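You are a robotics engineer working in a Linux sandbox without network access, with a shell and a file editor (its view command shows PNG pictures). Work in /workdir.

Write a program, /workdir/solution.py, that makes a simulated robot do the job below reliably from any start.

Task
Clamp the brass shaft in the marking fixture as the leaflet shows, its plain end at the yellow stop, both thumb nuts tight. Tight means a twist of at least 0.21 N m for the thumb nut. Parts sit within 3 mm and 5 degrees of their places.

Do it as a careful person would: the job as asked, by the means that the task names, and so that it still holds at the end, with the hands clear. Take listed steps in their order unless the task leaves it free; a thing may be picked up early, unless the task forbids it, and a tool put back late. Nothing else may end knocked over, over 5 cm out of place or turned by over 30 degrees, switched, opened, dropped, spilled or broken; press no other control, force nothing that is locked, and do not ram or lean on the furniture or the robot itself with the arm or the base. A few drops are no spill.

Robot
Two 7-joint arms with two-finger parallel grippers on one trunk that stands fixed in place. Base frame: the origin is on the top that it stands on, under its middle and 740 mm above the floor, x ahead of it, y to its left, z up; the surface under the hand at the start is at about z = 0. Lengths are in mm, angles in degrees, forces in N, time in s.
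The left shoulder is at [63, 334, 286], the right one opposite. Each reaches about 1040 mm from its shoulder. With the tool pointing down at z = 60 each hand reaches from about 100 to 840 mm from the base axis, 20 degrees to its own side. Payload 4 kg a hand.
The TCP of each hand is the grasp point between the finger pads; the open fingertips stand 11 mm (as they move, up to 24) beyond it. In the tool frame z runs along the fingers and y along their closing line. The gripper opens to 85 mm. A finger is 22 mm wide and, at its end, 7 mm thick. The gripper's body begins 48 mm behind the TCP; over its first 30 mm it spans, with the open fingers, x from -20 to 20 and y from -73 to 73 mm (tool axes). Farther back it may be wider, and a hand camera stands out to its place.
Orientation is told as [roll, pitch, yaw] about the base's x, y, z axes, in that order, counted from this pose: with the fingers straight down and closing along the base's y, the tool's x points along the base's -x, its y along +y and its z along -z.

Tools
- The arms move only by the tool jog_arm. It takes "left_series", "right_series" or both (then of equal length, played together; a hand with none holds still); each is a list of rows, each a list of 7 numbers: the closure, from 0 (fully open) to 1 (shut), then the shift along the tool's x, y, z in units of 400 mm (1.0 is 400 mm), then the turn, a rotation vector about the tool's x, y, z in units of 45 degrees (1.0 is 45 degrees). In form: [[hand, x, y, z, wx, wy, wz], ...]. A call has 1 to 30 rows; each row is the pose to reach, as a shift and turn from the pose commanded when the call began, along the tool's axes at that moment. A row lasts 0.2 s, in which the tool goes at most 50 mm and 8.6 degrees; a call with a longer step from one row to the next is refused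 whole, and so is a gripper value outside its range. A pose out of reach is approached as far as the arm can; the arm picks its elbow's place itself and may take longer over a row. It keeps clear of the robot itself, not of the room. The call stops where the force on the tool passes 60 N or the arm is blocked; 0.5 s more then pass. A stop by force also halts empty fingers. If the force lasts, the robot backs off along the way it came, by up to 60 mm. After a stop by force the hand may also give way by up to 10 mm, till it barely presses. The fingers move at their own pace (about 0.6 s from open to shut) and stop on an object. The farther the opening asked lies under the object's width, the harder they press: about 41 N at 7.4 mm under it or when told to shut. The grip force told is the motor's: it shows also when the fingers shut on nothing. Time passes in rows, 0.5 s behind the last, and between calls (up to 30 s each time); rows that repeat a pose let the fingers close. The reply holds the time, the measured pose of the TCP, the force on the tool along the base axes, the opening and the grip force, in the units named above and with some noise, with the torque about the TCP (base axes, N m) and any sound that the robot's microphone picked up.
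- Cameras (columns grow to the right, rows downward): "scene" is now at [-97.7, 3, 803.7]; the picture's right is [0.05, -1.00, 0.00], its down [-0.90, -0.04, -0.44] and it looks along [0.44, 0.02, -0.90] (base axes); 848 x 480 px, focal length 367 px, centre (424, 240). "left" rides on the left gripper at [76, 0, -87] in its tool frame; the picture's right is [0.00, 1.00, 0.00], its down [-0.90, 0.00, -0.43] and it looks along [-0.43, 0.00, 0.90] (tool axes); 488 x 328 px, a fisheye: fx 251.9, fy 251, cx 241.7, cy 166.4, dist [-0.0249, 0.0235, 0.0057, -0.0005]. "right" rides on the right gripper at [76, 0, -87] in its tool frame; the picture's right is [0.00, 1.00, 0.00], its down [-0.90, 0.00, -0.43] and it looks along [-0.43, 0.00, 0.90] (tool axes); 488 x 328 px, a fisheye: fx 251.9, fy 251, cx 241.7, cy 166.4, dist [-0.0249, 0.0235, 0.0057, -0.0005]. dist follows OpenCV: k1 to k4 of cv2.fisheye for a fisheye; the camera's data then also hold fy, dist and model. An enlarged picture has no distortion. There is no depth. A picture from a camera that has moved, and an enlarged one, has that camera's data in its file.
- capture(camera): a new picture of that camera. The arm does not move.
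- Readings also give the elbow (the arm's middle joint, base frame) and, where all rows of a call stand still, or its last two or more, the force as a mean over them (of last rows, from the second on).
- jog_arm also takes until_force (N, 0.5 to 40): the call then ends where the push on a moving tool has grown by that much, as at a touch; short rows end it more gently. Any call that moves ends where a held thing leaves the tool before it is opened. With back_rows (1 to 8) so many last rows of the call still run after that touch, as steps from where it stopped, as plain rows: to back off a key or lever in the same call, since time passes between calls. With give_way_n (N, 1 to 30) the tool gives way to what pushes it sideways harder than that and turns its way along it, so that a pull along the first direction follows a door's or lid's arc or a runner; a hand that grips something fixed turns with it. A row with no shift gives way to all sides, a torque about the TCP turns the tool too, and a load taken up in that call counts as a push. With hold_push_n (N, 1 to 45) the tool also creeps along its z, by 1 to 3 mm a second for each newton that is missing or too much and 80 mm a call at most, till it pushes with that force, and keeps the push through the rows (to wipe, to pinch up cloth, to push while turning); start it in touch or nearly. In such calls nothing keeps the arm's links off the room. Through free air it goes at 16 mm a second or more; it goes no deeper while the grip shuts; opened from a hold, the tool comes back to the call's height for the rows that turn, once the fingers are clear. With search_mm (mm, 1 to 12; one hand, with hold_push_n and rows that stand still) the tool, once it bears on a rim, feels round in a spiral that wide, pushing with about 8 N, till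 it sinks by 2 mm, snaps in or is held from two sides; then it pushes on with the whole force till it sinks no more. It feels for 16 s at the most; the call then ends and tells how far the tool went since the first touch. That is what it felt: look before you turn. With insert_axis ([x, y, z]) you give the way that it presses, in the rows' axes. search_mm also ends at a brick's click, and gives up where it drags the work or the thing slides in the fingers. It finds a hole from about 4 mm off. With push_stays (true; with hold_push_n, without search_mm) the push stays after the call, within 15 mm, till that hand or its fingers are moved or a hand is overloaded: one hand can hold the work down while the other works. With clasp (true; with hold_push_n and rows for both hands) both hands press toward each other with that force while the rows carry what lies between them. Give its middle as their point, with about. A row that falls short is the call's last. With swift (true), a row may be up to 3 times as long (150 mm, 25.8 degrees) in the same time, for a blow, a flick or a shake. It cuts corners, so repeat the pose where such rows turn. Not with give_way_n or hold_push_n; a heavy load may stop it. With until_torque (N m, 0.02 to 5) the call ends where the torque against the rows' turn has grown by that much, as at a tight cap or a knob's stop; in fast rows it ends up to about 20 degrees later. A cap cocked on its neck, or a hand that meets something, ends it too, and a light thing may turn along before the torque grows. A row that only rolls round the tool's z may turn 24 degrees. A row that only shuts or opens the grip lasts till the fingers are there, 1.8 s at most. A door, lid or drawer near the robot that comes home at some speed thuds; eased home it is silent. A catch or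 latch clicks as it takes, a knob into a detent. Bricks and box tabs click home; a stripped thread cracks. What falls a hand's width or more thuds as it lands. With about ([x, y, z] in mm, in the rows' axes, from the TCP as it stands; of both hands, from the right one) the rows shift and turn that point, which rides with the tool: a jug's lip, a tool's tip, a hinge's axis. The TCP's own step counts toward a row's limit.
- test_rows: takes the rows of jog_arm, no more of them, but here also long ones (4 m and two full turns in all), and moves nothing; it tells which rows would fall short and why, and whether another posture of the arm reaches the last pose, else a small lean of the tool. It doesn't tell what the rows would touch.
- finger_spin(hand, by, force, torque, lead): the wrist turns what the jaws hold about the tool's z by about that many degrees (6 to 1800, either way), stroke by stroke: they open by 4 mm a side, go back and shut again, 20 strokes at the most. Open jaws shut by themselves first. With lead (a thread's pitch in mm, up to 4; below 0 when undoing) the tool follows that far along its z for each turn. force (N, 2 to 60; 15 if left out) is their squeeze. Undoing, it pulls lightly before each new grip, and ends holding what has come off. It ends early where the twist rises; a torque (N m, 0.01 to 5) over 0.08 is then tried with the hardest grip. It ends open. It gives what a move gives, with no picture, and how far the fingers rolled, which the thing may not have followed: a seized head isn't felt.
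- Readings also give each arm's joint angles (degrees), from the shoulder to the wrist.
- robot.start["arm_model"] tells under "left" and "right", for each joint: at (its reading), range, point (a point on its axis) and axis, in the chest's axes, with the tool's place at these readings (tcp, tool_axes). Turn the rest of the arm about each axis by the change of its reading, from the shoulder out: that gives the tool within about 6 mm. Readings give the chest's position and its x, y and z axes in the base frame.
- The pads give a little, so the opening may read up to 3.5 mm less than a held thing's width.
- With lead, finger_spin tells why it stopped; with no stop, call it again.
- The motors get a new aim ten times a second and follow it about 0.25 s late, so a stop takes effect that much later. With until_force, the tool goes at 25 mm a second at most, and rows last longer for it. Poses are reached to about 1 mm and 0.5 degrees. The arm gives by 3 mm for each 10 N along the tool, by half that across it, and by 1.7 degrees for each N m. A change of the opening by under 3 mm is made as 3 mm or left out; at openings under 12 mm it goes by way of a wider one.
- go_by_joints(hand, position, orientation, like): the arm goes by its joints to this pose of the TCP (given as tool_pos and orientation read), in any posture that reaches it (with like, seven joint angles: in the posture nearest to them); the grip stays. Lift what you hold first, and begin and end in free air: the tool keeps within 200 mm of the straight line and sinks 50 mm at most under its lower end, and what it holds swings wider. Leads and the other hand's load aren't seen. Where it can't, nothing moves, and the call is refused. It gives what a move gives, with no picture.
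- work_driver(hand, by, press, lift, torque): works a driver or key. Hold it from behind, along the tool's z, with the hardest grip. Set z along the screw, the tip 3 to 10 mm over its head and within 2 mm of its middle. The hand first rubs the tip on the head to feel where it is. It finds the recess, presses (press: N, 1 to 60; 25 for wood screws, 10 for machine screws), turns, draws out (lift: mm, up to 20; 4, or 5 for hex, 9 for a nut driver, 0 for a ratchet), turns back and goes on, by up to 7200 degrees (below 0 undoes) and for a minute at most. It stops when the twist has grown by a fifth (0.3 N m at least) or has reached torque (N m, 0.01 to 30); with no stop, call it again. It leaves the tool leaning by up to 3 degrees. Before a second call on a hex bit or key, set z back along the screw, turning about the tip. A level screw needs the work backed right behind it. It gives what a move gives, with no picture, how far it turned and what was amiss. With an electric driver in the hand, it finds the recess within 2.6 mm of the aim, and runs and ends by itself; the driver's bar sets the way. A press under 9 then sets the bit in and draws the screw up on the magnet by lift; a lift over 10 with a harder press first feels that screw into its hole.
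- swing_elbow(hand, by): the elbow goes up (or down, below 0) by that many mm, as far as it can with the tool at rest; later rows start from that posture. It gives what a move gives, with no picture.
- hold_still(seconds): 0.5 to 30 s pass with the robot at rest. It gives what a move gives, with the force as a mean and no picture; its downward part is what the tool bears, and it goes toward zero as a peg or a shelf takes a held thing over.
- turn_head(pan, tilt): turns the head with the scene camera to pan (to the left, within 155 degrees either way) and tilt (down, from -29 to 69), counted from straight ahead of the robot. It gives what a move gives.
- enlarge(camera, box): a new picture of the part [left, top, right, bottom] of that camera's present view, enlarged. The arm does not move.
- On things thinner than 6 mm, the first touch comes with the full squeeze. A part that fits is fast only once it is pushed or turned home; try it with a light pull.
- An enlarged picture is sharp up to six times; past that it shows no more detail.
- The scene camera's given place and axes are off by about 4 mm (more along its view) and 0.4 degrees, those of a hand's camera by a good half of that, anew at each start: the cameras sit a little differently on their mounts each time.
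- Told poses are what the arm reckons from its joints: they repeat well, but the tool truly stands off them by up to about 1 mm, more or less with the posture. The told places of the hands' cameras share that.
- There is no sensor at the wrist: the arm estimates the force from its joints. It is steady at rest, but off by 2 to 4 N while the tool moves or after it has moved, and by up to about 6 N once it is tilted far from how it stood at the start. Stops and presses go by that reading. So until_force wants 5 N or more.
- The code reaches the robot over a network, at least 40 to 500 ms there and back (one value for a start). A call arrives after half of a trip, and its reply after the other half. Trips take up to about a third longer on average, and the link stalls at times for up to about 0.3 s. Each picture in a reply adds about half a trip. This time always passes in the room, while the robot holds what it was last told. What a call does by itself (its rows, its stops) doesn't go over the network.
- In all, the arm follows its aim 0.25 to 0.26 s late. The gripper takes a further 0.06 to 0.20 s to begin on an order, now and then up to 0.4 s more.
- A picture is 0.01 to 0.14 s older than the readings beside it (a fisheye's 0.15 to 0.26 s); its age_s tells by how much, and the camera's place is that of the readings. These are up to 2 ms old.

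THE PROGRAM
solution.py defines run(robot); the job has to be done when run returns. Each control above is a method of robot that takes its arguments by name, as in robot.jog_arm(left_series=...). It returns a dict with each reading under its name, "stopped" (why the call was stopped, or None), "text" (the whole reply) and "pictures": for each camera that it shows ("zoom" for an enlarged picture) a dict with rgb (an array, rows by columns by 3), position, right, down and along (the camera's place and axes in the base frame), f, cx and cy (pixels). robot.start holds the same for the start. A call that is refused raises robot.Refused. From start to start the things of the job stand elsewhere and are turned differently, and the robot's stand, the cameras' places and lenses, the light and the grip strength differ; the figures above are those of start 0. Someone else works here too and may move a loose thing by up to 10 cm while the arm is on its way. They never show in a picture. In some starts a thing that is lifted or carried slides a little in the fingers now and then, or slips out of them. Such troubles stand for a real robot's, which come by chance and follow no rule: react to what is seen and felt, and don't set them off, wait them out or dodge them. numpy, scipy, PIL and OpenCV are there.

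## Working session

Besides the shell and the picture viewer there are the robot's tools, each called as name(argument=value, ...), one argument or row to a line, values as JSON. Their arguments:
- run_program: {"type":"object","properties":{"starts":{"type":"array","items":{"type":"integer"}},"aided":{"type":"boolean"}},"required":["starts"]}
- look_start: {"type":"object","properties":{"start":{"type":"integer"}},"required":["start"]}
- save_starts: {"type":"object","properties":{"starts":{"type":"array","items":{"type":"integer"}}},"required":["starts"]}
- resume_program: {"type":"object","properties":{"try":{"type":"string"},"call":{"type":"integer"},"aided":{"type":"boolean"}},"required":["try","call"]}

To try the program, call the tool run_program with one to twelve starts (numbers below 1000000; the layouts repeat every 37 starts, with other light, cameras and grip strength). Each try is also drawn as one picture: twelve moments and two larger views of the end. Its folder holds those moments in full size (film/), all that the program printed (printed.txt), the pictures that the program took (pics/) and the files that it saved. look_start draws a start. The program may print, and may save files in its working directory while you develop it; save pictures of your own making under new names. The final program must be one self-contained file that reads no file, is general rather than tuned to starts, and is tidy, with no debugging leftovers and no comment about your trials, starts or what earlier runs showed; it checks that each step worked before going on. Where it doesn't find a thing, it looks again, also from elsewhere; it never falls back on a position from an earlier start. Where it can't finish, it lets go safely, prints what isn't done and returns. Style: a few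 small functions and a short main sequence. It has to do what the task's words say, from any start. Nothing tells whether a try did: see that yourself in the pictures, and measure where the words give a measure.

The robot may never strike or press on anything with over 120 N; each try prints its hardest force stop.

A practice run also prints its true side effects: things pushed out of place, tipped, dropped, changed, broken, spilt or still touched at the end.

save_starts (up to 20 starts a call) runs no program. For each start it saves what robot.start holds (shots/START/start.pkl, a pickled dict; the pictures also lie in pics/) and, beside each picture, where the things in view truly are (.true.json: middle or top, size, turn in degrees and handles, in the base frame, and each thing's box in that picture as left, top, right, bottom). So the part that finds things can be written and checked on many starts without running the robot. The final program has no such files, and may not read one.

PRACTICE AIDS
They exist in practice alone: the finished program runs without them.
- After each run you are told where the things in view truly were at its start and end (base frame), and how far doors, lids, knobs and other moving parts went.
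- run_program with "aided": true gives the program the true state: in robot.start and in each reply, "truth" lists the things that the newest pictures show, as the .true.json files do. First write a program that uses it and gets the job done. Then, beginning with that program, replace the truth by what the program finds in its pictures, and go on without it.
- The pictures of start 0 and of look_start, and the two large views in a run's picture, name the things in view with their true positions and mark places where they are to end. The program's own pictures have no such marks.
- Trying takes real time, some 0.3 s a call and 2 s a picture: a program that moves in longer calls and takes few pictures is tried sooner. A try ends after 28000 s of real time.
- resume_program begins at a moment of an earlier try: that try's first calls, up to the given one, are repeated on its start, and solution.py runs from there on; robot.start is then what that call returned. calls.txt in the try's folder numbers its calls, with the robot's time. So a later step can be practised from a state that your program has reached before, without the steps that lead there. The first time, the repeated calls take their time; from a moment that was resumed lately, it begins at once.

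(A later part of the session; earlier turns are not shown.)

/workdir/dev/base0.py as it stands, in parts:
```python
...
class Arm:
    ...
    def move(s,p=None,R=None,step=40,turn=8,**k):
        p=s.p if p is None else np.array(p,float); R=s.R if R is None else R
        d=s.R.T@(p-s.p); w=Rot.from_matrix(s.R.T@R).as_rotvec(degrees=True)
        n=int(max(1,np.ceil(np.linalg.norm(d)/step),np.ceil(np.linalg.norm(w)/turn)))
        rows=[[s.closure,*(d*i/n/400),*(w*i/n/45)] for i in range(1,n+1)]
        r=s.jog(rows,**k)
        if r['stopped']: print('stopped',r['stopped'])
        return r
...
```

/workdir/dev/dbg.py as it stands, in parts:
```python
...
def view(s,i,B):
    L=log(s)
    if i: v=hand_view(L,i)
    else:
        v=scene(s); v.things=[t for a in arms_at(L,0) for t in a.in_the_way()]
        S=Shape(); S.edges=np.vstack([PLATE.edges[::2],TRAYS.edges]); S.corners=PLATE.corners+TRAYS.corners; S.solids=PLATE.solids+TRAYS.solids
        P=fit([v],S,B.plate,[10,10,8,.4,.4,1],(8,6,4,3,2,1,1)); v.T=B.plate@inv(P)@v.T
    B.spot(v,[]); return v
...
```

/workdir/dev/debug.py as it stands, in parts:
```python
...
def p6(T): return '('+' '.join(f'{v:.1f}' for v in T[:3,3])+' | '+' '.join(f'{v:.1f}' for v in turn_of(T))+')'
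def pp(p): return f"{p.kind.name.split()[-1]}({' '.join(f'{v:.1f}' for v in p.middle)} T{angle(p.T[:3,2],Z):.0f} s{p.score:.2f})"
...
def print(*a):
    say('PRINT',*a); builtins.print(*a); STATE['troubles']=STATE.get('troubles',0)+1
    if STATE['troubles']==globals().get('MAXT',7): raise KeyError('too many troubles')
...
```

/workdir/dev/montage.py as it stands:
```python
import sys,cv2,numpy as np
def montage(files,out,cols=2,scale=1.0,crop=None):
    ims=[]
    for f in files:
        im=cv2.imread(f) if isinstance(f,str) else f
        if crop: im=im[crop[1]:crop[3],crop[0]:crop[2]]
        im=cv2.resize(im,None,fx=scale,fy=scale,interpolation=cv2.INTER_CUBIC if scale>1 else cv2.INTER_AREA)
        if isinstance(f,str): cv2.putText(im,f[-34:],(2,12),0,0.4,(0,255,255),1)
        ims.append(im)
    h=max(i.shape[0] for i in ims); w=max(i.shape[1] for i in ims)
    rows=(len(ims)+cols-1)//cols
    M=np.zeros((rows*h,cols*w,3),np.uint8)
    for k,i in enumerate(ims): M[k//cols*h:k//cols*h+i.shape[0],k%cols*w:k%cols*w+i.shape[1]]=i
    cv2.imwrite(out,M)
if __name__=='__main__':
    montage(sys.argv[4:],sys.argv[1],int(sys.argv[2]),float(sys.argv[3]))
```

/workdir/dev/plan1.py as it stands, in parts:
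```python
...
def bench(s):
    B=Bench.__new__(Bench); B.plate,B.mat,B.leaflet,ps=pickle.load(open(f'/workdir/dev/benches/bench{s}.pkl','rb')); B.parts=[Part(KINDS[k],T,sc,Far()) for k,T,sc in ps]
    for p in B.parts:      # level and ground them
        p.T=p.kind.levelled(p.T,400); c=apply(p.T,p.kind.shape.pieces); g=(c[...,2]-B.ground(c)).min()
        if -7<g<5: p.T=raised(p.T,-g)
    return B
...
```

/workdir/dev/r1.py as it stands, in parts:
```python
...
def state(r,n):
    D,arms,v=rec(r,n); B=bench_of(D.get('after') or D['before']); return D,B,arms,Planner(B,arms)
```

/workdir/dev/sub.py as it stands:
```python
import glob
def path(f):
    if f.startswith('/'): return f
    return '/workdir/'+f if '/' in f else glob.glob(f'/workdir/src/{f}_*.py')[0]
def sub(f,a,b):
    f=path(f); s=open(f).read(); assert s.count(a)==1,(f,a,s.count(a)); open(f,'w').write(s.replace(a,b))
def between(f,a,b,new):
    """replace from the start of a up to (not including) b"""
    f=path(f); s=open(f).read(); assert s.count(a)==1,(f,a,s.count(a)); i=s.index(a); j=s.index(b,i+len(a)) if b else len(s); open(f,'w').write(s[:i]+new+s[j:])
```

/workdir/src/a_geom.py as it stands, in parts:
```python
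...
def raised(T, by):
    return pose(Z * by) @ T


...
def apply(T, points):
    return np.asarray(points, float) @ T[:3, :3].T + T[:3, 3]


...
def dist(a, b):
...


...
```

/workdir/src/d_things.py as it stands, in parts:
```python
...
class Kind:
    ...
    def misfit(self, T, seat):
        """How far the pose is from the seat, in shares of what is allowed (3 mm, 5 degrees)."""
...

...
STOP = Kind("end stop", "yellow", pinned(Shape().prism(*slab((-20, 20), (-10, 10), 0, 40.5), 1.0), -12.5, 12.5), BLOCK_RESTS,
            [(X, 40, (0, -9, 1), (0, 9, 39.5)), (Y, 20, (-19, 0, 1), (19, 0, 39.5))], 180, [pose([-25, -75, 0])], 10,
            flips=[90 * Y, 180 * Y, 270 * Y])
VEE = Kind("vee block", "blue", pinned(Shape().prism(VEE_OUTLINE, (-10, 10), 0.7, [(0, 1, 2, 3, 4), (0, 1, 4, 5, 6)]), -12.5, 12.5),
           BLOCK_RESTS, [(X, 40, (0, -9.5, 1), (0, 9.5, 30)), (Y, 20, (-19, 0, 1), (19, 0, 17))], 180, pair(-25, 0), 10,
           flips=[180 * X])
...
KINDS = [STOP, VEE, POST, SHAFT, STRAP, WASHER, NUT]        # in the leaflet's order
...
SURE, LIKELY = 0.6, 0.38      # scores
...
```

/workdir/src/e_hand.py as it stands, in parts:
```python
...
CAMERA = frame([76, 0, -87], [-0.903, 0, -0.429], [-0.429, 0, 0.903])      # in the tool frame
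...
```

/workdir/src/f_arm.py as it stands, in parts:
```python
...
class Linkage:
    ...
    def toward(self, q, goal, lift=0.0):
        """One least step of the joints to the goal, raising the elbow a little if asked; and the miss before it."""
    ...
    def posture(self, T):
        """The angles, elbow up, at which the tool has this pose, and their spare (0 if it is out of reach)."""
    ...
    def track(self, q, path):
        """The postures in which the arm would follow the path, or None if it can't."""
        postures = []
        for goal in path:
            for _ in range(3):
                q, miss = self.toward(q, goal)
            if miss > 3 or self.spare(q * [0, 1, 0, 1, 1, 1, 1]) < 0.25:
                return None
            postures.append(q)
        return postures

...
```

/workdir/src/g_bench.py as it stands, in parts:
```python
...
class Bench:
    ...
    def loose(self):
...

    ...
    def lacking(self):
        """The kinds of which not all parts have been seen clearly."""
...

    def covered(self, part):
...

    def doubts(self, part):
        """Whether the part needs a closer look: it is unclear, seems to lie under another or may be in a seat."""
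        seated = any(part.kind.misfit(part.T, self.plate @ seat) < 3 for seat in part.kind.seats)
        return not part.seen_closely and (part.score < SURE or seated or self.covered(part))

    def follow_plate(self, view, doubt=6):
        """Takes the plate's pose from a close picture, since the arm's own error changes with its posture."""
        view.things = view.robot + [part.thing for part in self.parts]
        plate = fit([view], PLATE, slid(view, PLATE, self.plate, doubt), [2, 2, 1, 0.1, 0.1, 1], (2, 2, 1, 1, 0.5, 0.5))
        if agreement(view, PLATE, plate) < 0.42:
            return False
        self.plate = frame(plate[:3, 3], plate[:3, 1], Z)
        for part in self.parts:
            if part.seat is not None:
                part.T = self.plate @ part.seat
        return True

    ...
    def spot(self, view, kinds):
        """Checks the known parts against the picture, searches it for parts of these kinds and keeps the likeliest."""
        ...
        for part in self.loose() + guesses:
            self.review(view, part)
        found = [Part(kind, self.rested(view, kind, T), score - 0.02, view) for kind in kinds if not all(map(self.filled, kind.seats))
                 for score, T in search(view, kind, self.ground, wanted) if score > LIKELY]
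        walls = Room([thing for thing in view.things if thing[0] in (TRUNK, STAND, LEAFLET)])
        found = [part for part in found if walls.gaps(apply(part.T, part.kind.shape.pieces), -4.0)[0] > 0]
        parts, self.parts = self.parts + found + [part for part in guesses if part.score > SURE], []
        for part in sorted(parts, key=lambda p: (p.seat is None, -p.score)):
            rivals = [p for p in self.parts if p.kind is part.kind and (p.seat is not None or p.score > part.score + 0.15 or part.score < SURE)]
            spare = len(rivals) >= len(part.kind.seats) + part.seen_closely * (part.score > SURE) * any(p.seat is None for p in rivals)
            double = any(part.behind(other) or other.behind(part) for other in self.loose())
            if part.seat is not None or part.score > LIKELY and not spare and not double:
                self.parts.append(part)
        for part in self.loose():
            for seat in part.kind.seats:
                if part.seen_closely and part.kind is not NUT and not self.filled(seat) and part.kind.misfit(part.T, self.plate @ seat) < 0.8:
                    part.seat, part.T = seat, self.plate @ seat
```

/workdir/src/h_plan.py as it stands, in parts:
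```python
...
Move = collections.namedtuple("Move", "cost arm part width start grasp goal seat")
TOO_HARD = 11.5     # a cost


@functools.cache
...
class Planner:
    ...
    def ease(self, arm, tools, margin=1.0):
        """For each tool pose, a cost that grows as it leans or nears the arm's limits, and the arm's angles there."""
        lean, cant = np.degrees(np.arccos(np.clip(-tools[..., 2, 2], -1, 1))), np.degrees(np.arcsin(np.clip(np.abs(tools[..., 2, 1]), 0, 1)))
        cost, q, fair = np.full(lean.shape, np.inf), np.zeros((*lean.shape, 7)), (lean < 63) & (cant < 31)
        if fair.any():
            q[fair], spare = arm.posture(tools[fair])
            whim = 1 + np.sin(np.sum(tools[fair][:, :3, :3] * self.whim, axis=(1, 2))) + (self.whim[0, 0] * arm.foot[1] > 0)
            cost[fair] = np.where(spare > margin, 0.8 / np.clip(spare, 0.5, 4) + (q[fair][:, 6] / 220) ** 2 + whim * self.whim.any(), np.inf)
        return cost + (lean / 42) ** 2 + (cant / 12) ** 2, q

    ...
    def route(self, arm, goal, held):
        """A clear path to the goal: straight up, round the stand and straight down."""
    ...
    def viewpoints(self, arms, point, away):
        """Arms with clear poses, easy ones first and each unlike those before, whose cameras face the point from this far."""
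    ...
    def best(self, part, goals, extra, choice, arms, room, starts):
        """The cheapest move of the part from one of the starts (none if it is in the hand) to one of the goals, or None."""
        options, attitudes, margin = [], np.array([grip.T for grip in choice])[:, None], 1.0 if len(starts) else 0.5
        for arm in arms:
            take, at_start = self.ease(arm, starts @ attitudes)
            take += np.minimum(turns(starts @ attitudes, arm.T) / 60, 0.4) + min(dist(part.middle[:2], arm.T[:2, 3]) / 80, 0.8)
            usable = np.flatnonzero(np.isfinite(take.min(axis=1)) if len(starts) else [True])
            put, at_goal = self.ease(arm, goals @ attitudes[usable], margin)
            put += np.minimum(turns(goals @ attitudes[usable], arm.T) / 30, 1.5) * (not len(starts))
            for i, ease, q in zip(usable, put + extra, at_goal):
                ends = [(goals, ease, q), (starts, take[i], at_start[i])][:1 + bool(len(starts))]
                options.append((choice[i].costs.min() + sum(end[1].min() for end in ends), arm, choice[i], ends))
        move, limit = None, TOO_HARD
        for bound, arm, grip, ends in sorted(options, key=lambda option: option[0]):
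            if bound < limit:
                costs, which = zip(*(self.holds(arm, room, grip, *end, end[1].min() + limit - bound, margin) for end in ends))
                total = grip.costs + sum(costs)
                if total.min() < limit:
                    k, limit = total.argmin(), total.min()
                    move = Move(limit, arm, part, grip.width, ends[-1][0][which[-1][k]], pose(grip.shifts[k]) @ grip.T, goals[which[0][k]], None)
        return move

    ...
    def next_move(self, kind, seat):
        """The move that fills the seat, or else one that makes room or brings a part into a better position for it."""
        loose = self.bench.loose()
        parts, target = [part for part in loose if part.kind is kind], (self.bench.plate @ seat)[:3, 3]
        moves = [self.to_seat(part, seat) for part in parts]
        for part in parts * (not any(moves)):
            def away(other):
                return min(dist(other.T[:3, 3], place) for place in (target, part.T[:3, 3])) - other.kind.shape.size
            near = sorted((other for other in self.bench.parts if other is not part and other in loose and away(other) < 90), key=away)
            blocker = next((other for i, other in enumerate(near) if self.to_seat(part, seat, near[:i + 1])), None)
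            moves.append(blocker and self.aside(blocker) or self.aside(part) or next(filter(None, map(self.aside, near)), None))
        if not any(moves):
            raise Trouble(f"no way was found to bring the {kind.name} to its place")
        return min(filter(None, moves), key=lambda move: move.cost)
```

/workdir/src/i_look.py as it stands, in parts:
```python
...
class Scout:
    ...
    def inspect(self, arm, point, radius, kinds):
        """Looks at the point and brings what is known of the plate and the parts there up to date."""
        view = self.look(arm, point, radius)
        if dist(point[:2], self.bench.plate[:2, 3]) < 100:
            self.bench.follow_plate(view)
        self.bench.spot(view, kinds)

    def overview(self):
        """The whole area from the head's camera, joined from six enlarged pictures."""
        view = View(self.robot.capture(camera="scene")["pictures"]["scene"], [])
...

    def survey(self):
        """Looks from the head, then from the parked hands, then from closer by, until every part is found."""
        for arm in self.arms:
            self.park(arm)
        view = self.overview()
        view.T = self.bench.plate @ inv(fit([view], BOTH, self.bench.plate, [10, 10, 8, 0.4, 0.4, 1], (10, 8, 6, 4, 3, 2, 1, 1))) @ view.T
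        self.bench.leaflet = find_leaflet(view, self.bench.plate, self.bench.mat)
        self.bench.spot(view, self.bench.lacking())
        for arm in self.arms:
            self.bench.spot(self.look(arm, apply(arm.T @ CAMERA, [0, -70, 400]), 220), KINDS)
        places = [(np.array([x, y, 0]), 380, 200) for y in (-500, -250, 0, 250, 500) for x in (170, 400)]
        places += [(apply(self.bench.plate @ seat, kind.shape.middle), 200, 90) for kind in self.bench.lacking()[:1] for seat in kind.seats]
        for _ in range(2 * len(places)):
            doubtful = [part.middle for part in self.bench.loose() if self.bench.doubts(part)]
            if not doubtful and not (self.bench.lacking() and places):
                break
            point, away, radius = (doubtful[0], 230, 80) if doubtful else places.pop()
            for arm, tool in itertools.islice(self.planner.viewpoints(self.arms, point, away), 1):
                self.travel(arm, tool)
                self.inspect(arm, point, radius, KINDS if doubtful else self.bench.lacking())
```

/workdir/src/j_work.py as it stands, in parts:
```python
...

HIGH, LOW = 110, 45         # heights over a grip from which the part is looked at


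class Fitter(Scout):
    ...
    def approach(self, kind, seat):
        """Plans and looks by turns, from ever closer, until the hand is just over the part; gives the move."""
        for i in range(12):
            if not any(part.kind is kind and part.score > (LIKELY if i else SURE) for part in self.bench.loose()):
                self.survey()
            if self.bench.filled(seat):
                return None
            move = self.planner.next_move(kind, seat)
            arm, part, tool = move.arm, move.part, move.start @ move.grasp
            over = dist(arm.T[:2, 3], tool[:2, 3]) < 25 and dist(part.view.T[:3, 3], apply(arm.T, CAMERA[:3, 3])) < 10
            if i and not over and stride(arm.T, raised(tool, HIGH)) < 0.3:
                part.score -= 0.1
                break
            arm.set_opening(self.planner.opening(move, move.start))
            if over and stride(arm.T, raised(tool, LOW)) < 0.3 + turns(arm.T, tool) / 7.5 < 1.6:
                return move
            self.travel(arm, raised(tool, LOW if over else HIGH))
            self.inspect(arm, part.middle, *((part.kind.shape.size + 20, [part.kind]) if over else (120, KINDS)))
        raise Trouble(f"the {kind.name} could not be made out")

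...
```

```bash
cd /workdir; dev/py - <<'E'
from sub import *
between('g',"            rivals = [p for p","            double = ","""            rivals, seats = sum(p.kind is part.kind for p in self.parts), part.kind.seats
            spare = all(map(self.filled, seats)) or rivals >= len(seats) + 2 * (part.score > SURE)
""")
between('g','    def doubts(self','    def follow_plate','''    def doubts(self, part):
        """Whether the part is unclear, is one too many, seems to lie under another or may be in a seat."""
        extra = sum(other.kind is part.kind for other in self.parts) > len(part.kind.seats)
        seated = any(part.kind.misfit(part.T, self.plate @ seat) < 3 for seat in part.kind.seats)
        return part.score < SURE or extra or seated or self.covered(part)

''')
sub('i','''    def survey(self):
        """Looks from the head, then from the parked hands, then from closer by, until every part is found."""''','''    def survey(self, missed=None):
        """Looks from the head, from the parked hands and then from closer by, until every part is found; missed is a kind that was not."""''')
between('i',"        for _ in range(2 * len(places)):","            for arm, tool in itertools.islice(self.planner.viewpoints(self.arms, point, away)","""        visited = []
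        for _ in range(2 * len(places)):
            doubtful = [part for part in self.bench.loose()
                        if part not in visited and not part.seen_closely and (part.kind is missed or self.bench.doubts(part))][:1]
            if not doubtful and not (self.bench.lacking() and places):
                break
            for part in doubtful:
                part.score, visited = min(part.score, SURE - 0.1), visited + [part]
            point, away, radius = (doubtful[0].middle, 230, 80) if doubtful else places.pop()
""")
sub('j',"self.survey()","self.survey(kind)")
sub('j','''        for i in range(12):
            if not any(part''','''        views = []
        for i in range(12):
            if not any(part''')
sub('j',"over = dist(arm.T[:2, 3], tool[:2, 3]) < 25 and dist(part.view.T[:3, 3], apply(arm.T, CAMERA[:3, 3])) < 10","over = dist(arm.T[:2, 3], tool[:2, 3]) < 25 and part.view in views[-2:]      # a stud may hide it in the last look")
sub('j',"            self.inspect(arm, part.middle, *((part.kind.shape.size + 20, [part.kind]) if over else (120, KINDS)))","            views.append(self.inspect(arm, part.middle, *((part.kind.shape.size + 20, [part.kind]) if over else (120, KINDS))))")
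sub('i',"""        self.bench.spot(view, kinds)

    def overview""","""        self.bench.spot(view, kinds)
        return view

    def overview""")
sub('i','brings what is known of the plate and the parts there up to date."""','brings what is known of the plate and the parts there up to date; gives the view."""')
sub('f',"""        postures = []
        for goal in path:
            for _ in range(3):
                q, miss = self.toward(q, goal)
            if miss > 3 or self.spare(q * [0, 1, 0, 1, 1, 1, 1]) < 0.25:""","""        postures, bound = [], [0, 1, 0, 1, 1, 1, 1]     # the arm keeps the other two in their ranges by swinging its elbow
        least = min(0.25, self.spare(q * bound) - 0.15)
        for goal in path:
            for _ in range(3):
                q, miss = self.toward(q, goal)
            if miss > 3 or self.spare(q * bound) < least:""")
sub('h',"""            q[fair], spare = arm.posture(tools[fair])
""","""            q[fair], spare = arm.posture(tools[fair])
            above = raised(tools[fair], HIGH)
            spare = np.minimum(spare, 2.5 * arm.spare(arm.toward(arm.toward(q[fair], above)[0], above)[0]))
""")
sub('h',"move, limit = None, TOO_HARD","move, limit = None, TOO_HARD + 6 * self.whim.any()")
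sub('j',"""HIGH, LOW = 110, 45         # heights over a grip from which the part is looked at

""","")
sub('h',"TOO_HARD = 11.5     # a cost\n","TOO_HARD = 11.5     # a cost\nHIGH, LOW = 110, 45         # heights over a grip from which the part is looked at\n")
sub('h',"key=lambda move: move.cost)","key=lambda move: move.cost + 10 * max(0, SURE - move.part.score))")
E
head -8 src/j_work.py; cd dev;  ./py false.py 026_start14 026_start1 026_start3 026_start21 026_start29 026_start25 | cut -c1-90; ./py - <<'E'
from r1 import *
D,B,arms,P=state('026_start25',8)
m=P.next_move(STOP,STOP.seats[0]); print(pp(m.part),m.arm.side,m.cost, len(P.route(m.arm,raised(m.start@m.grasp,110),None)))
D,B,arms,P=state('026_start29',21)
for k in range(4):
  try:
    m=P.next_move(VEE,VEE.seats[1]); print(pp(m.part),m.arm.side,m.cost,m.width,p6(m.start@m.grasp),p6(m.goal)); m.arm.opening=56;print(len(P.route(m.arm,raised(m.start@m.grasp,110),None)))
  except Trouble as e: print(e)
  P.whim=np.random.default_rng(k).normal(0, 2, (3, 3))
E
./py flips.py nut 025_start2 025_start9 | head -24
```

```text
# ---------------------------------------------------------------- taking and putting


class Fitter(Scout):
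    """Takes the parts and puts them in their places."""

14 1 thumb nut [ 312. -253.   31.] T90 s0.74 now0.68 d903 a0.62 share0.75 [0.91 0.19 0.02]
14 1 thumb nut [ 314. -152.   31.] T90 s0.59 now0.60 d882 a0.54 share0.73 [0.93 0.26 0.06]
14 2 thumb nut [102. 347.  13.] T90 s0.74 now0.12 d501 a0.45 share0.13 [1.   0.27 0.08]
14 88 thumb nut [ 475. -253.   15.] T90 s1.15 now0.14 d223 a0.49 share0.53 [0.7  0.1  0.04
14 88 thumb nut [ 479. -230.   15.] T90 s1.12 now0.33 d226 a0.49 share0.53 [0.73 0.22 0.04
14 118 washer [ 340. -491.   12.] T29 s0.75 now0.75 d379 a0.80 share1.00 [1.   1.   0.61]
t1 2 thumb nut [101. 348.  14.] T90 s0.81 now0.00 d501 a0.09 share0.00 [1.   0.19 0.05]
t1 89 thumb nut [ 328. -144.   33.] T90 s0.41 now0.36 d896 a0.23 share0.50 [1.   0.27 0.  
t1 90 thumb nut [100. 353.  15.] T90 s0.56 now0.09 d498 a0.22 share0.24 [1.   0.15 0.05]
21 11 thumb nut [443.  52.  14.] T90 s0.75 now0.03 d273 a0.51 share0.35 [0.34 0.14 0.  ]
21 22 washer [ 286. -365.   14.] T26 s0.40 now0.42 d488 a0.44 share1.00 [1. 1. 1.]
21 23 washer [ 211. -402.   14.] T29 s0.63 now0.65 d271 a0.69 share1.00 [1.   1.   0.64]
21 53 washer [ 285. -366.   14.] T27 s0.43 now0.45 d488 a0.48 share1.00 [1. 1. 1.]
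21 54 washer [ 228. -401.   15.] T29 s0.62 now0.69 d264 a0.73 share1.00 [1.   1.   0.59]
21 78 thumb nut [ 443. -144.   14.] T90 s0.83 now0.15 d214 a0.47 share0.48 [0.76 0.1  0.  
21 92 thumb nut [ 443. -233.   15.] T90 s0.84 now0.19 d249 a0.57 share0.38 [0.67 0.16 0.  
21 113 thumb nut [ 307. -397.   20.] T90 s1.22 now0.01 d235 a0.19 share0.27 [0.4  0.04 0.0
21 115 thumb nut [ 114. -345.   10.] T25 s0.57 now0.58 d353 a0.51 share0.80 [1.   0.27 0.0
29 2 thumb nut [ 90. 366.  11.] T24 s0.61 now0.44 d496 a0.64 share0.47 [0.92 0.11 0.03]
29 2 thumb nut [102. 345.  11.] T25 s0.40 now0.32 d505 a0.50 share0.36 [1.   0.24 0.08]
29 10 thumb nut [334. -80.  28.] T31 s0.85 now0.77 d372 a0.85 share0.91 [0.95 0.48 0.08]
29 10 thumb nut [364. -80.  28.] T30 s0.77 now0.72 d365 a0.80 share1.00 [0.95 0.4  0.11]
29 20 thumb nut [ 96. 365.  12.] T26 s0.62 now0.43 d494 a0.60 share0.56 [0.94 0.13 0.03]
29 20 thumb nut [108. 338.  15.] T90 s0.57 now0.29 d504 a0.33 share0.37 [1.   0.27 0.05]
29 29 thumb nut [109. 339.  15.] T90 s0.70 now0.33 d503 a0.40 share0.44 [1.   0.21 0.04]
25 2 thumb nut [101. 348.  14.] T90 s0.60 now0.06 d497 a0.02 share0.19 [1.   0.17 0.06]
t2 68 d251 true 180 | T1 b0.80 g-1 | T179 b0.83 g2
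t2 68 d232 true 0 | T1 b0.76 g2 | T179 b0.61 g2
t2 69 d172 true 0 | T1 b0.90 g2 | T179 b0.71 g3
t2 74 d196 true 180 | T1 b0.76 g-2 | T180 b0.76 g1
t2 75 d152 true 180 | T179 b0.90 g1 | T1 b0.83 g-3
t9 69 d234 true 90 | T89 b0.67 g1 | T91 b0.72 g-0
t9 74 d233 true 90 | T90 b0.82 g1 | T88 b0.73 g1
t9 92 d207 true 90 | T90 b0.79 g1 | T90 b0.87 g1
t9 104 d225 true 0 | T1 b0.81 g3 | T180 b0.61 g4
t9 104 d226 true 90 | T90 b0.85 g2 | T89 b0.71 g2
t9 105 d167 true 0 | T0 b0.90 g2 | T178 b0.70 g3
t9 110 d208 true 90 | T90 b0.83 g2 | T91 b0.84 g1
t9 111 d152 true 90 | T91 b0.92 g1 | T90 b0.77 g1
t9 114 d176 true 90 | T89 b0.86 g1 | T91 b0.94 g0
t9 115 d245 true 90 | T89 b0.85 g1 | T86 b0.43 g3
t9 116 d177 true 90 | T90 b0.88 g0 | T90 b0.83 g0
t9 117 d233 true 90 | T89 b0.79 g1 | T91 b0.91 g1
t9 118 d180 true 90 | T88 b0.96 g1 | T85 b0.51 g4
t9 119 d176 true 90 | T90 b0.90 g0 | T90 b0.85 g0
t9 120 d141 true 90 | T90 b0.68 g-1 | T91 b0.67 g-1
t9 137 d245 true 90 | T89 b0.85 g2 | T91 b0.77 g2
t9 138 d165 true 90 | T90 b1.05 g2 | T90 b0.91 g2
t9 141 d191 true 90 | T91 b1.04 g2 | T89 b0.88 g2
t9 142 d169 true 90 | T90 b1.05 g3 | T89 b0.91 g3Traceback (most recent call last):
  File "<stdin>", line 3, in <module>
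  File "<string>", line 1121, in route
lib.Trouble: the left arm found no clear path
```

```bash
cd /workdir; dev/lg 026_start21 'held thing' 12 190; echo ...; grep -v '^ ' runs/026_start21/log.txt | grep -v settle | grep -B16 -A3 'did not go down' | cut -c1-200; echo ...;  grep -v settle runs/026_start3/log.txt | grep -B7 -A4 'squarely' | cut -c1-200
```

```text
c135 jog_arm stopped: stopped in row 4 (right hand): the held thing left the tool; the commanded pose is now the measured one | [158.3, 557.1, 332.0] [63.2, 119.8, 120.9]
c135 PRINT Trying again: the right arm did not arrive (stopped in row 4 (right hand): the held thing left the tool; the commanded pose is now the measured one).
c150 v020_spot nut(347.9 -388.0 8.1 T180 s1.14) washer(227.6 -316.7 9.1 T0 s0.98) strap(375.6 -133.9 8.1 T0 s0.94) post(72.8 75.2 27.4 T0 s0.89) block(149.6 146.2 10.6 T90 s0.88) shaft(376.7
c152 v021_spot lack ['washer']
c154 v022_spot washer(285.5 -364.7 13.6 T26 s0.40) lack ['washer']
c157 v023_spot nut(347.2 -383.9 8.2 T180 s1.10) washer(227.1 -312.2 9.1 T0 s0.82) washer(211.5 -401.8 14.0 T29 s0.63)
c157 plan block(149.6 146.2 10.6 T90 s0.88) seat right w40 c11.5 L37/53 TRUE[ 1.4 3.8 -0.6]T90
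c161 v024_spot post(161.5 192.5 9.5 T90 s0.83) block(151.2 150.1 10.5 T90 s0.79)
c161 plan block(151.2 150.1 10.5 T90 s0.79) seat right w40 c10.5 L38/53 TRUE[-0.2 -0.1 -0.5]T90
c164 v025_spot post(161.2 192.3 9.5 T90 s1.01) block(151.1 149.8 10.5 T90 s0.90)
c164 plan block(151.1 149.8 10.5 T90 s0.90) seat right w40 c10.5 L38/53 TRUE[-0.1 0.2 -0.5]T90
c170 touch left 0 moved [-0.3 0. -6.4] dF [ 0.2 -0.7 0.9]
c171 grip 56 -> 32 w 39.9 moved [ 0.2 -0.1 0.1] dF [-0.1 0.2 -0.2]
...
[908s c463] v081_hold slip (-0.3 -0.1 2.2 | -0.1 -1.5 -0.3) a0.92 w22.1 plate (-0.1 -0.0 0.4 | 0.0 0.0 -0.0) strap(261.5 -104.3 135.1 T2 s0.97) seat right w22 c0.6 L2/2 TRUE[-0.5 -0.7 -1.1]T2
[912s c466] v082_hold slip (0.0 -0.2 -0.2 | -0.1 -0.0 -0.0) a0.92 w22.1 plate (0.1 0.1 0.1 | 0.0 0.0 -0.0) strap(261.5 -104.5 107.9 T0 s0.97) seat right w22 c0.6 L2/2 TRUE[-0.5 -1.5 -0.9]T0
[915s c467] touch left 32.1 moved [ 0.5  0.5 -8.1] dF [-0.2 -1.2  1.1]
[933s c468] jog_arm stopped: None | the right tool went since the first touch: [-1.6, -1.5, -2.4] [161.7, 558.9, 329.4] [261.3, -106.3, 116.9]
[933s c468] FEEL moved [-1.8 -1.6 -2.9]
[935s c471] v083_hold slip (0.1 0.3 -0.3 | 0.0 4.0 -0.1) a0.93 w22.1 plate (0.3 -0.4 0.1 | 0.0 0.0 0.1) strap(255.4 -111.4 103.7 T3 s0.97) seat right w22 c0.7 L2/2 TRUE[-0.4 -0.6 -0.7]T3
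[939s c474] v084_hold slip (-0.3 -0.4 0.1 | -0.1 -0.0 0.0) a0.89 w22.1 plate (0.6 0.3 0.0 | 0.0 0.0 0.0) strap(262.1 -104.9 106.8 T0 s0.97) seat right w22 c0.6 L2/2 TRUE[-0.1 -1.1 -0.8]T0
[946s c479] touch left 31.3 moved [-0.7  0.  -9.1] dF [0.1 0.5 2.7]
[963s c480] jog_arm stopped: None | the right tool went since the first touch: [-2.7, -0.4, -3.0] [161.7, 558.9, 329.4] [262.8, -105.8, 115.9]
[963s c480] FEEL moved [-2.5 -0.3 -2.9]
[965s c483] v085_hold slip (0.1 0.4 -0.4 | -0.0 4.8 -0.0) a0.93 w22.1 plate (0.0 0.0 0.0 | 0.0 0.0 0.0) strap(256.6 -108.5 104.2 T4 s0.97) seat right w22 c0.7 L7/7 TRUE[-0.6 -0.5 -1.2]T4
[970s c486] v086_hold slip (-0.0 -0.1 0.2 | -0.0 0.0 -0.1) a0.93 w22.1 plate (0.3 -0.1 -0.0 | 0.0 0.0 0.0) strap(262.5 -104.6 106.7 T1 s0.97) seat right w22 c0.6 L7/7 TRUE[-0.5 -0.4 -0.7]T1
[975s c489] touch left 31.0 moved [-0.2  0.4 -8.4] dF [1.7 1.6 2. ]
[992s c490] jog_arm stopped: None | the right tool went since the first touch: [-1.6, 0.4, -2.5] [161.7, 558.9, 329.4] [265.1, -104.5, 115.1]
[992s c490] FEEL moved [-1.6  0.5 -2.8]
[994s c493] v087_hold slip (-0.3 -0.2 -0.9 | -0.0 4.9 -0.0) a0.94 w22.1 plate (-0.3 0.1 0.1 | 0.0 0.0 0.0) strap(261.5 -106.3 104.6 T5 s0.97) seat right w22 c0.8 L12/12 TRUE[-0.5 -0.7 -0.6]T5
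[994s c493] PRINT Trying again: the strap did not go down to its place.
[1005s c499] touch left 24.4 moved [ -0.1  -0.2 -36.2] dF [-0.9 -0.5  0.6]
[1016s c503] go_by_joints stopped: None |  [161.8, 558.9, 329.4] [162.7, -557.6, 330.7]
[1017s c511] v088_spot strap(374.1 -134.2 8.4 T0 s0.90) lack ['strap']
...
[901s c386] FILL thumb nut
[901s c386] plan nut(132.4 -200.2 8.5 T0 s0.76) seat left w27 c1.9 L0/0 TRUE[-2.4 -0.8 -0.5]T0
[910s c390] v071_spot nut(131.6 -200.6 8.7 T0 s0.71) nut(145.8 -287.5 8.7 T0 s0.66) lack []
[910s c390] plan nut(131.6 -200.6 8.7 T0 s0.71) seat left w27 c1.1 L0/0 TRUE[-1.6 -0.4 -0.7]T0
[917s c393] v072_spot nut(131.9 -200.9 8.7 T0 s0.86) lack []
[917s c393] plan nut(131.9 -200.9 8.7 T0 s0.86) seat left w27 c1.1 L0/0 TRUE[-1.9 -0.1 -0.7]T0
[928s c399] touch left -0.1 moved [-0.2 -0.2 -6.1] dF [-0.4  0.   0.9]
[931s c401] PRINT Trying again: the fingers did not close squarely on the thumb nut.
[938s c405] plan nut(131.9 -200.9 8.7 T0 s0.86) seat left w27 c6.1 L0/0 TRUE[-23.9  75.9  -0.7]T0
[948s c409] v073_spot nut(145.9 -288.8 8.7 T0 s0.92) nut(109.7 -126.1 8.7 T0 s0.70) lack []
[948s c409] plan nut(109.7 -126.1 8.7 T0 s0.70) seat left w27 c6.4 L0/0 TRUE[-1.7  1.1 -0.7]T0
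[954s c412] v074_spot nut(109.6 -125.9 8.7 T0 s0.74) lack []
```

```bash
cd /workdir; dev/py dev/montage.py /tmp/a.png 3 1.3 runs/026_start21/v08[2-7]*.jpg; dev/lg 026_start21 'v07[3-9]' 16 210
```

```text
c428 v073_spot strap(386.4 -235.7 8.6 T0 s0.40) lack ['strap']
c428 plan strap(386.4 -235.7 8.6 T0 s0.40) seat right w22 c2.3 L0/0 TRUE[-1.4 -1.3 -0.6]T0
c430 touch left -0.2 moved [ 0.2 -0.3 -6.1] dF [-0.7 1.7 -0.2]
c431 grip 38 -> 14 w 22.1 moved [-0.1 0. 0.1] dF [ 0.1 -0.2 0. ]
c434 v074_hold slip (0.4 0.3 -0.2 | -0.1 0 -0.2) a0.71 w22.1 strap(386.8 -235.2 54.1 T0 s0.40) seat right w22 c2.0 L0/0 TRUE[-0.8 -1.8 -1.1]T0
c434 took w 22.1
c437 v075_hold slip (-1.0 -0.6 0.6 | -0.1 0 -0.1) a0.74 w22.1 plate (0.2 0 -0.2 | 0 0 -0.1) strap(261.0 -103.1 136.3 T0 s0.40) seat right w22 c0.6 L0/0 TRUE[-1. -0.9 -1.3]T1
c440 v076_hold slip (-0.1 -0.1 0.1 | 0 0 0) a0.73 w22.1 plate (-0.6 0.1 0.1 | 0 0 0) strap(262.0 -105.5 107.6 T0 s0.40) seat right w22 c0.6 L0/0 TRUE[-0. -0.5 -0.6]T0
c442 touch left 1.4 moved [ 0. 0.9 -38. ] dF [-1.7 0. 1.7]
c446 v077_spot lack ['strap']
c446 confirm strap(261.5 -103.8 69.2 T0 s0.35) loose (0.5 0.9 -0.7 | 0 0 -0.2) TRUE[-0.5 -1.2 -1.2]T0
c446 plan strap(376.7 -130.6 8.5 T0 s1.00) seat right w22 c3.3 L0/0 TRUE[-0.7 -1.4 -0.5]T0
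c449 v078_spot strap(376.4 -131.4 7.7 T0 s0.95) nut(443.4 -144.1 14.2 T90 s0.83) lack ['strap']
c449 plan strap(376.4 -131.4 7.7 T0 s0.95) seat right w22 c2.2 L0/0 TRUE[-0.4 -0.6 0.3]T0
c452 v079_spot strap(376.2 -131.0 7.9 T0 s0.97) lack ['strap']
c452 plan strap(376.2 -131.0 7.9 T0 s0.97) seat right w22 c2.2 L0/0 TRUE[-0.2 -1. 0.1]T0
c456 touch left -0.4 moved [-0.4 0.1 -6.3] dF [-0.1 -2. -1.1]
```

View /tmp/a.png

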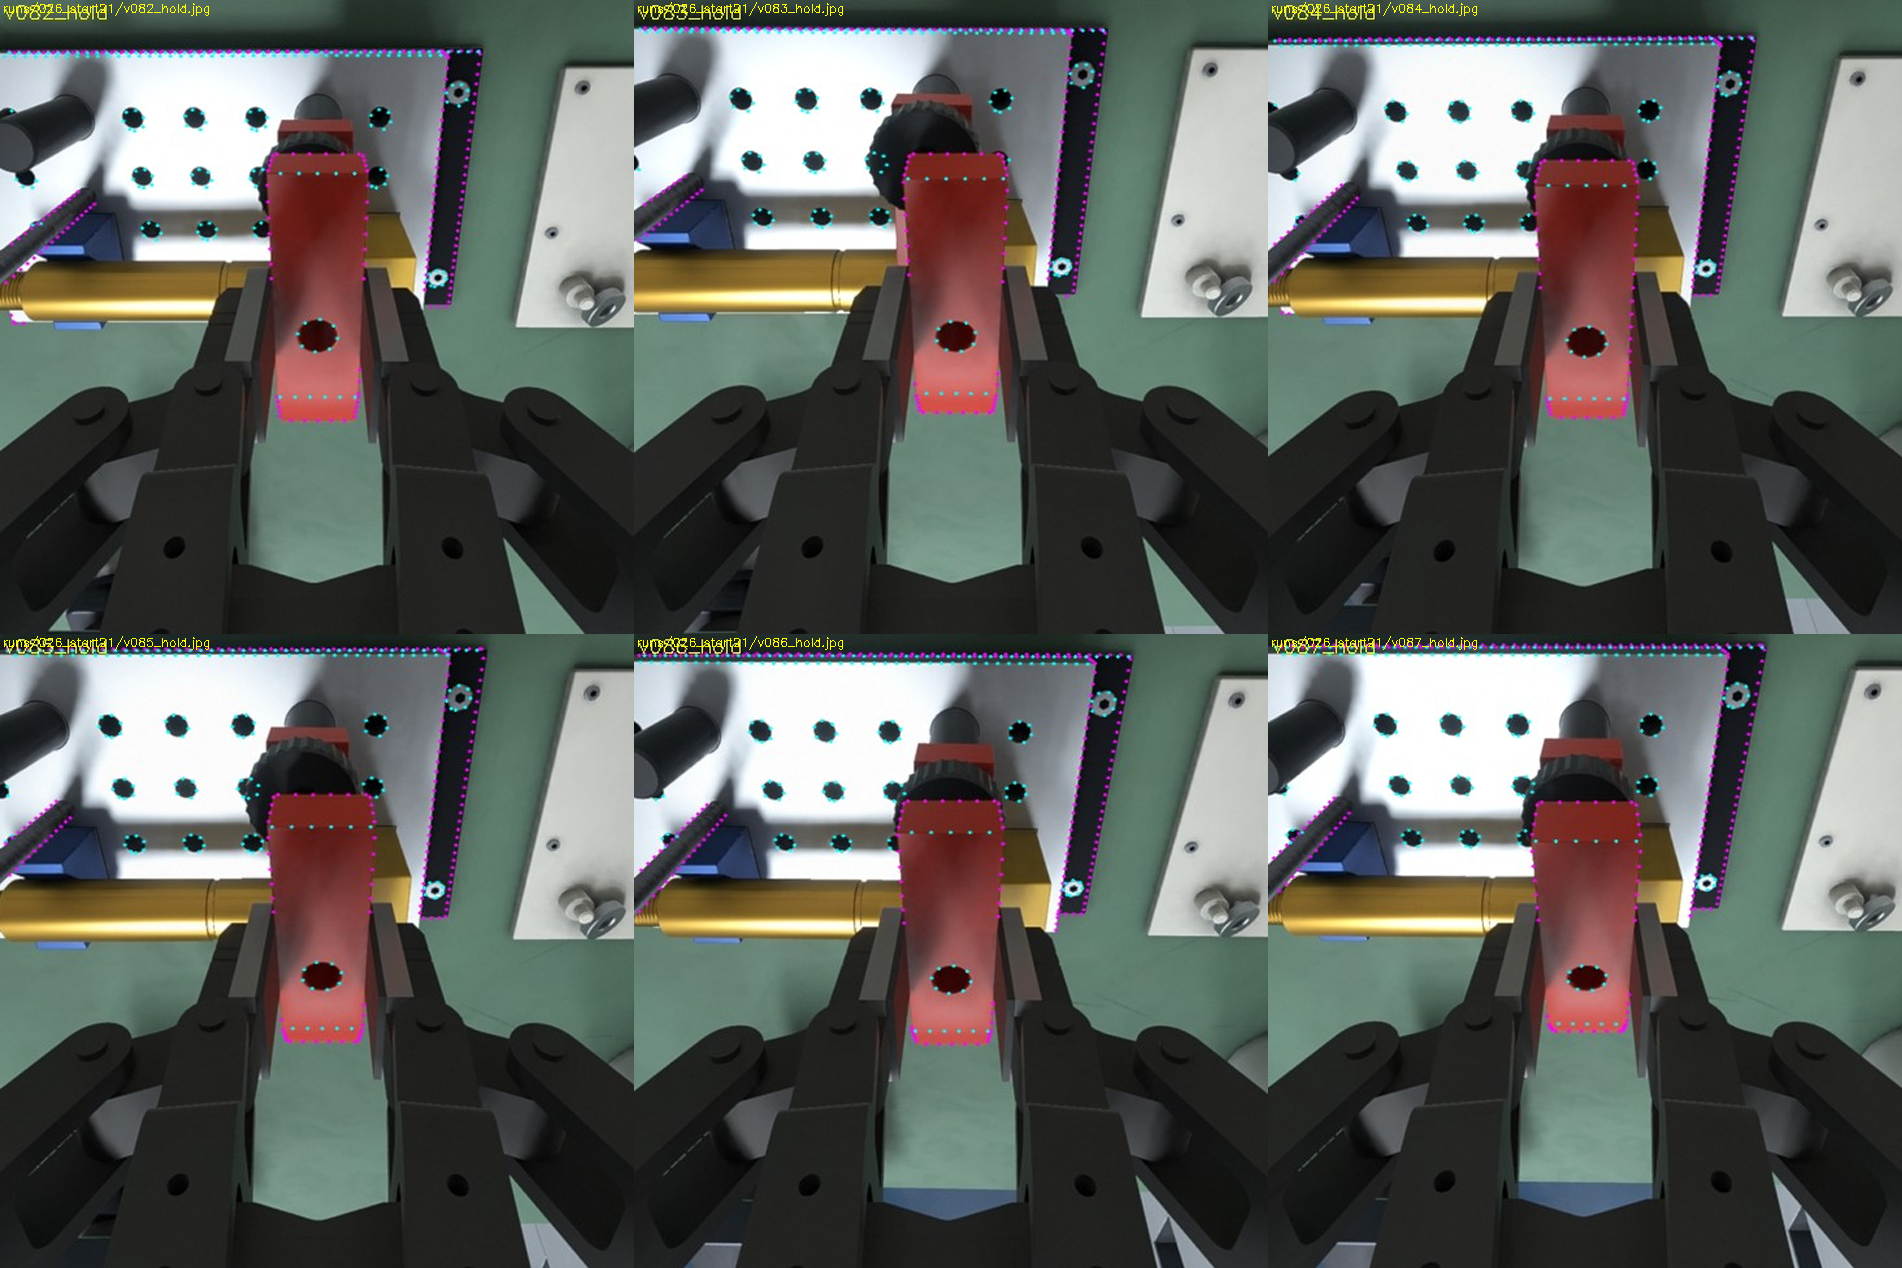

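```bash
cd /workdir; grep -n -o -E '^\[[0-9]+s c[0-9]+\] v[0-9]+_spot|nut\([34][0-9][0-9].[0-9] -2[0-9][0-9][^)]*\)|strap\(38[^)]*\)' runs/026_start21/log.txt | awk -F: '{a[$1]=a[$1]" "$2} END{for(k in a) if (a[k] ~ /spot.*\(/) print k, a[k]}' | sort -n | head -20; dev/lg 026_start21 'v088' 40 170 | grep -v -E 'touch|grip|took'; dev/py dev/montage.py /tmp/a.png 3 1.2 runs/026_start21/v07[237]*.jpg
```

```text
8  [81s c38] v001_spot strap(385.5 -235.2 8.6 T0 s0.83) nut(404.2 -213.3 8.6 T0 s0.80)
11  [125s c45] v004_spot strap(386.4 -236.2 8.6 T0 s0.80) nut(393.1 -211.1 18.6 T0 s0.60)
176  [780s c393] v066_spot strap(386.0 -235.9 6.7 T0 s0.92)
178  [789s c396] v067_spot strap(386.9 -236.4 8.6 T0 s0.94)
195  [842s c425] v072_spot strap(386.3 -235.5 8.5 T0 s0.51)
197  [852s c428] v073_spot strap(386.4 -235.7 8.6 T0 s0.40)
248  [1047s c523] v092_spot nut(442.9 -233.3 15.2 T90 s0.84)
c511 v088_spot strap(374.1 -134.2 8.4 T0 s0.90) lack ['strap']
c513 v089_spot lack ['strap']
c515 v090_spot washer(226.8 -316.5 9.4 T0 s0.70) lack ['strap']
c519 v091_spot strap(262.1 -103.3 70.2 T0 s0.87)
c519 FILL strap
c519 plan strap(374.1 -134.2 8.4 T0 s0.90) seat right w22 c3.5 L0/0 TRUE[-0.1 -0.8 -0.4]T0
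c523 v092_spot strap(374.6 -134.0 8.7 T0 s0.93) nut(442.9 -233.3 15.2 T90 s0.84)
c523 plan strap(374.6 -134.0 8.7 T0 s0.93) seat right w22 c2.3 L0/0 TRUE[-0.6 -1. -0.7]T0
c526 v093_spot strap(374.8 -133.9 8.5 T0 s0.97)
c526 plan strap(374.8 -133.9 8.5 T0 s0.97) seat right w22 c2.3 L0/0 TRUE[-0.8 -1.1 -0.5]T0
c536 v094_hold slip (-0.3 -0.2 0.3 | -0.1 0 0.1) a0.95 w22.1 strap(374.0 -134.1 53.8 T0 s0.97) seat right w22 c1.6 L0/0 TRUE[-1. -0.9 -0.8]T0
c539 v095_hold slip (-0.3 -0.3 0.1 | 0 0 0) a0.92 w22.1 plate (-1.1 -0.9 -0.3 | 0 0 0) strap(261.8 -3.2 137.5 T0 s0.97) seat right w22 c0.6 L0/0 TRUE[ 0.2 -0.8 -0.5]T0
c542 v096_hold slip (0.2 0.2 0.1 | 0 0 0) a0.93 w22.1 plate (0.0 0.1 -0.1 | 0 0 -0.2) strap(261.2 -4.2 107.7 T0 s0.97) seat right w22 c0.6 L0/0 TRUE[-0.2 -0.8 -0.7]T0
c547 v097_spot strap(261.2 -4.1 69.8 T0 s0.92)
c547 confirm strap(261.2 -4.1 69.8 T0 s0.92) SEATED TRUE[-0.2 -0.9 -1.8]T0
c547 FILL washer
c547 plan washer(226.8 -316.5 9.4 T0 s0.70) seat left w22 c3.7 L0/0 TRUE[ 0.2 1.5 -0.4]T0
c551 go_by_joints stopped: None | [161.7, 558.8, 329.3] [163.5, -558.0, 328.5]
c557 v098_spot nut(347.3 -389.2 8.3 T180 s1.07) washer(227.1 -317.7 9.3 T0 s0.87) washer(196.6 -247.8 13.7 T26 s0.56) lack ['washer']
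c557 plan washer(227.1 -317.7 9.3 T0 s0.87) seat left w22 c2.7 L0/0 TRUE[-0.1 2.7 -0.3]T0
c560 v099_spot washer(227.1 -317.3 9.2 T0 s1.08) lack ['washer']
c560 plan washer(227.1 -317.3 9.2 T0 s1.08) seat left w22 c2.7 L0/0 TRUE[-0.1 2.3 -0.2]T0
c570 v100_hold slip (-0.5 -0.2 0.4 | 0 0 0) a0.99 w21.2 washer(226.8 -316.1 50.9 T0 s1.08) seat left w22 c0.6 L0/0 TRUE[-0.8 2.1 0.1]T0
c573 v101_hold slip (-0.6 0.1 0.7 | 0 -0.1 -0.1) a1.05 w21.2 plate (1.1 -4.1 -0.2 | 0 0 0.3) washer(257.1 -103.3 131.1 T0 s1.08) seat left w22 c0.6 L0/0 TRUE[-0.1 1.3 -0.
c576 v102_hold slip (0.2 0.1 0.1 | 0 0 0) a1.07 w21.2 plate (0.3 -0.6 -0.1 | 0 0 0) washer(260.4 -108.5 102.1 T0 s1.08) seat left w22 c0.6 L0/0 TRUE[-0.4 1.5 -0.1]T0
c581 jog_arm stopped: stopped in row 2 (left hand): it sank and bears again, or is held from two sides; the commanded pose is now the measured one | the left tool went si
c581 FEEL moved [ -0.7 2.2 -18.8]
c585 v103_spot washer(259.9 -108.1 79.2 T0 s0.97) lack ['washer']
c585 confirm washer(260.1 -107.6 79.1 T0 s0.96) loose (1.2 -0.3 -5.3 | 0 0 -104.7) TRUE[-0.1 2.6 -1.1]T0
c585 FILL washer
c587 go_by_joints stopped: None | [160.7, 557.9, 330.7] [163.6, -558.9, 328.5]
c595 v104_spot washer(198.5 -247.5 13.1 T26 s0.67)
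c597 v105_spot 
```

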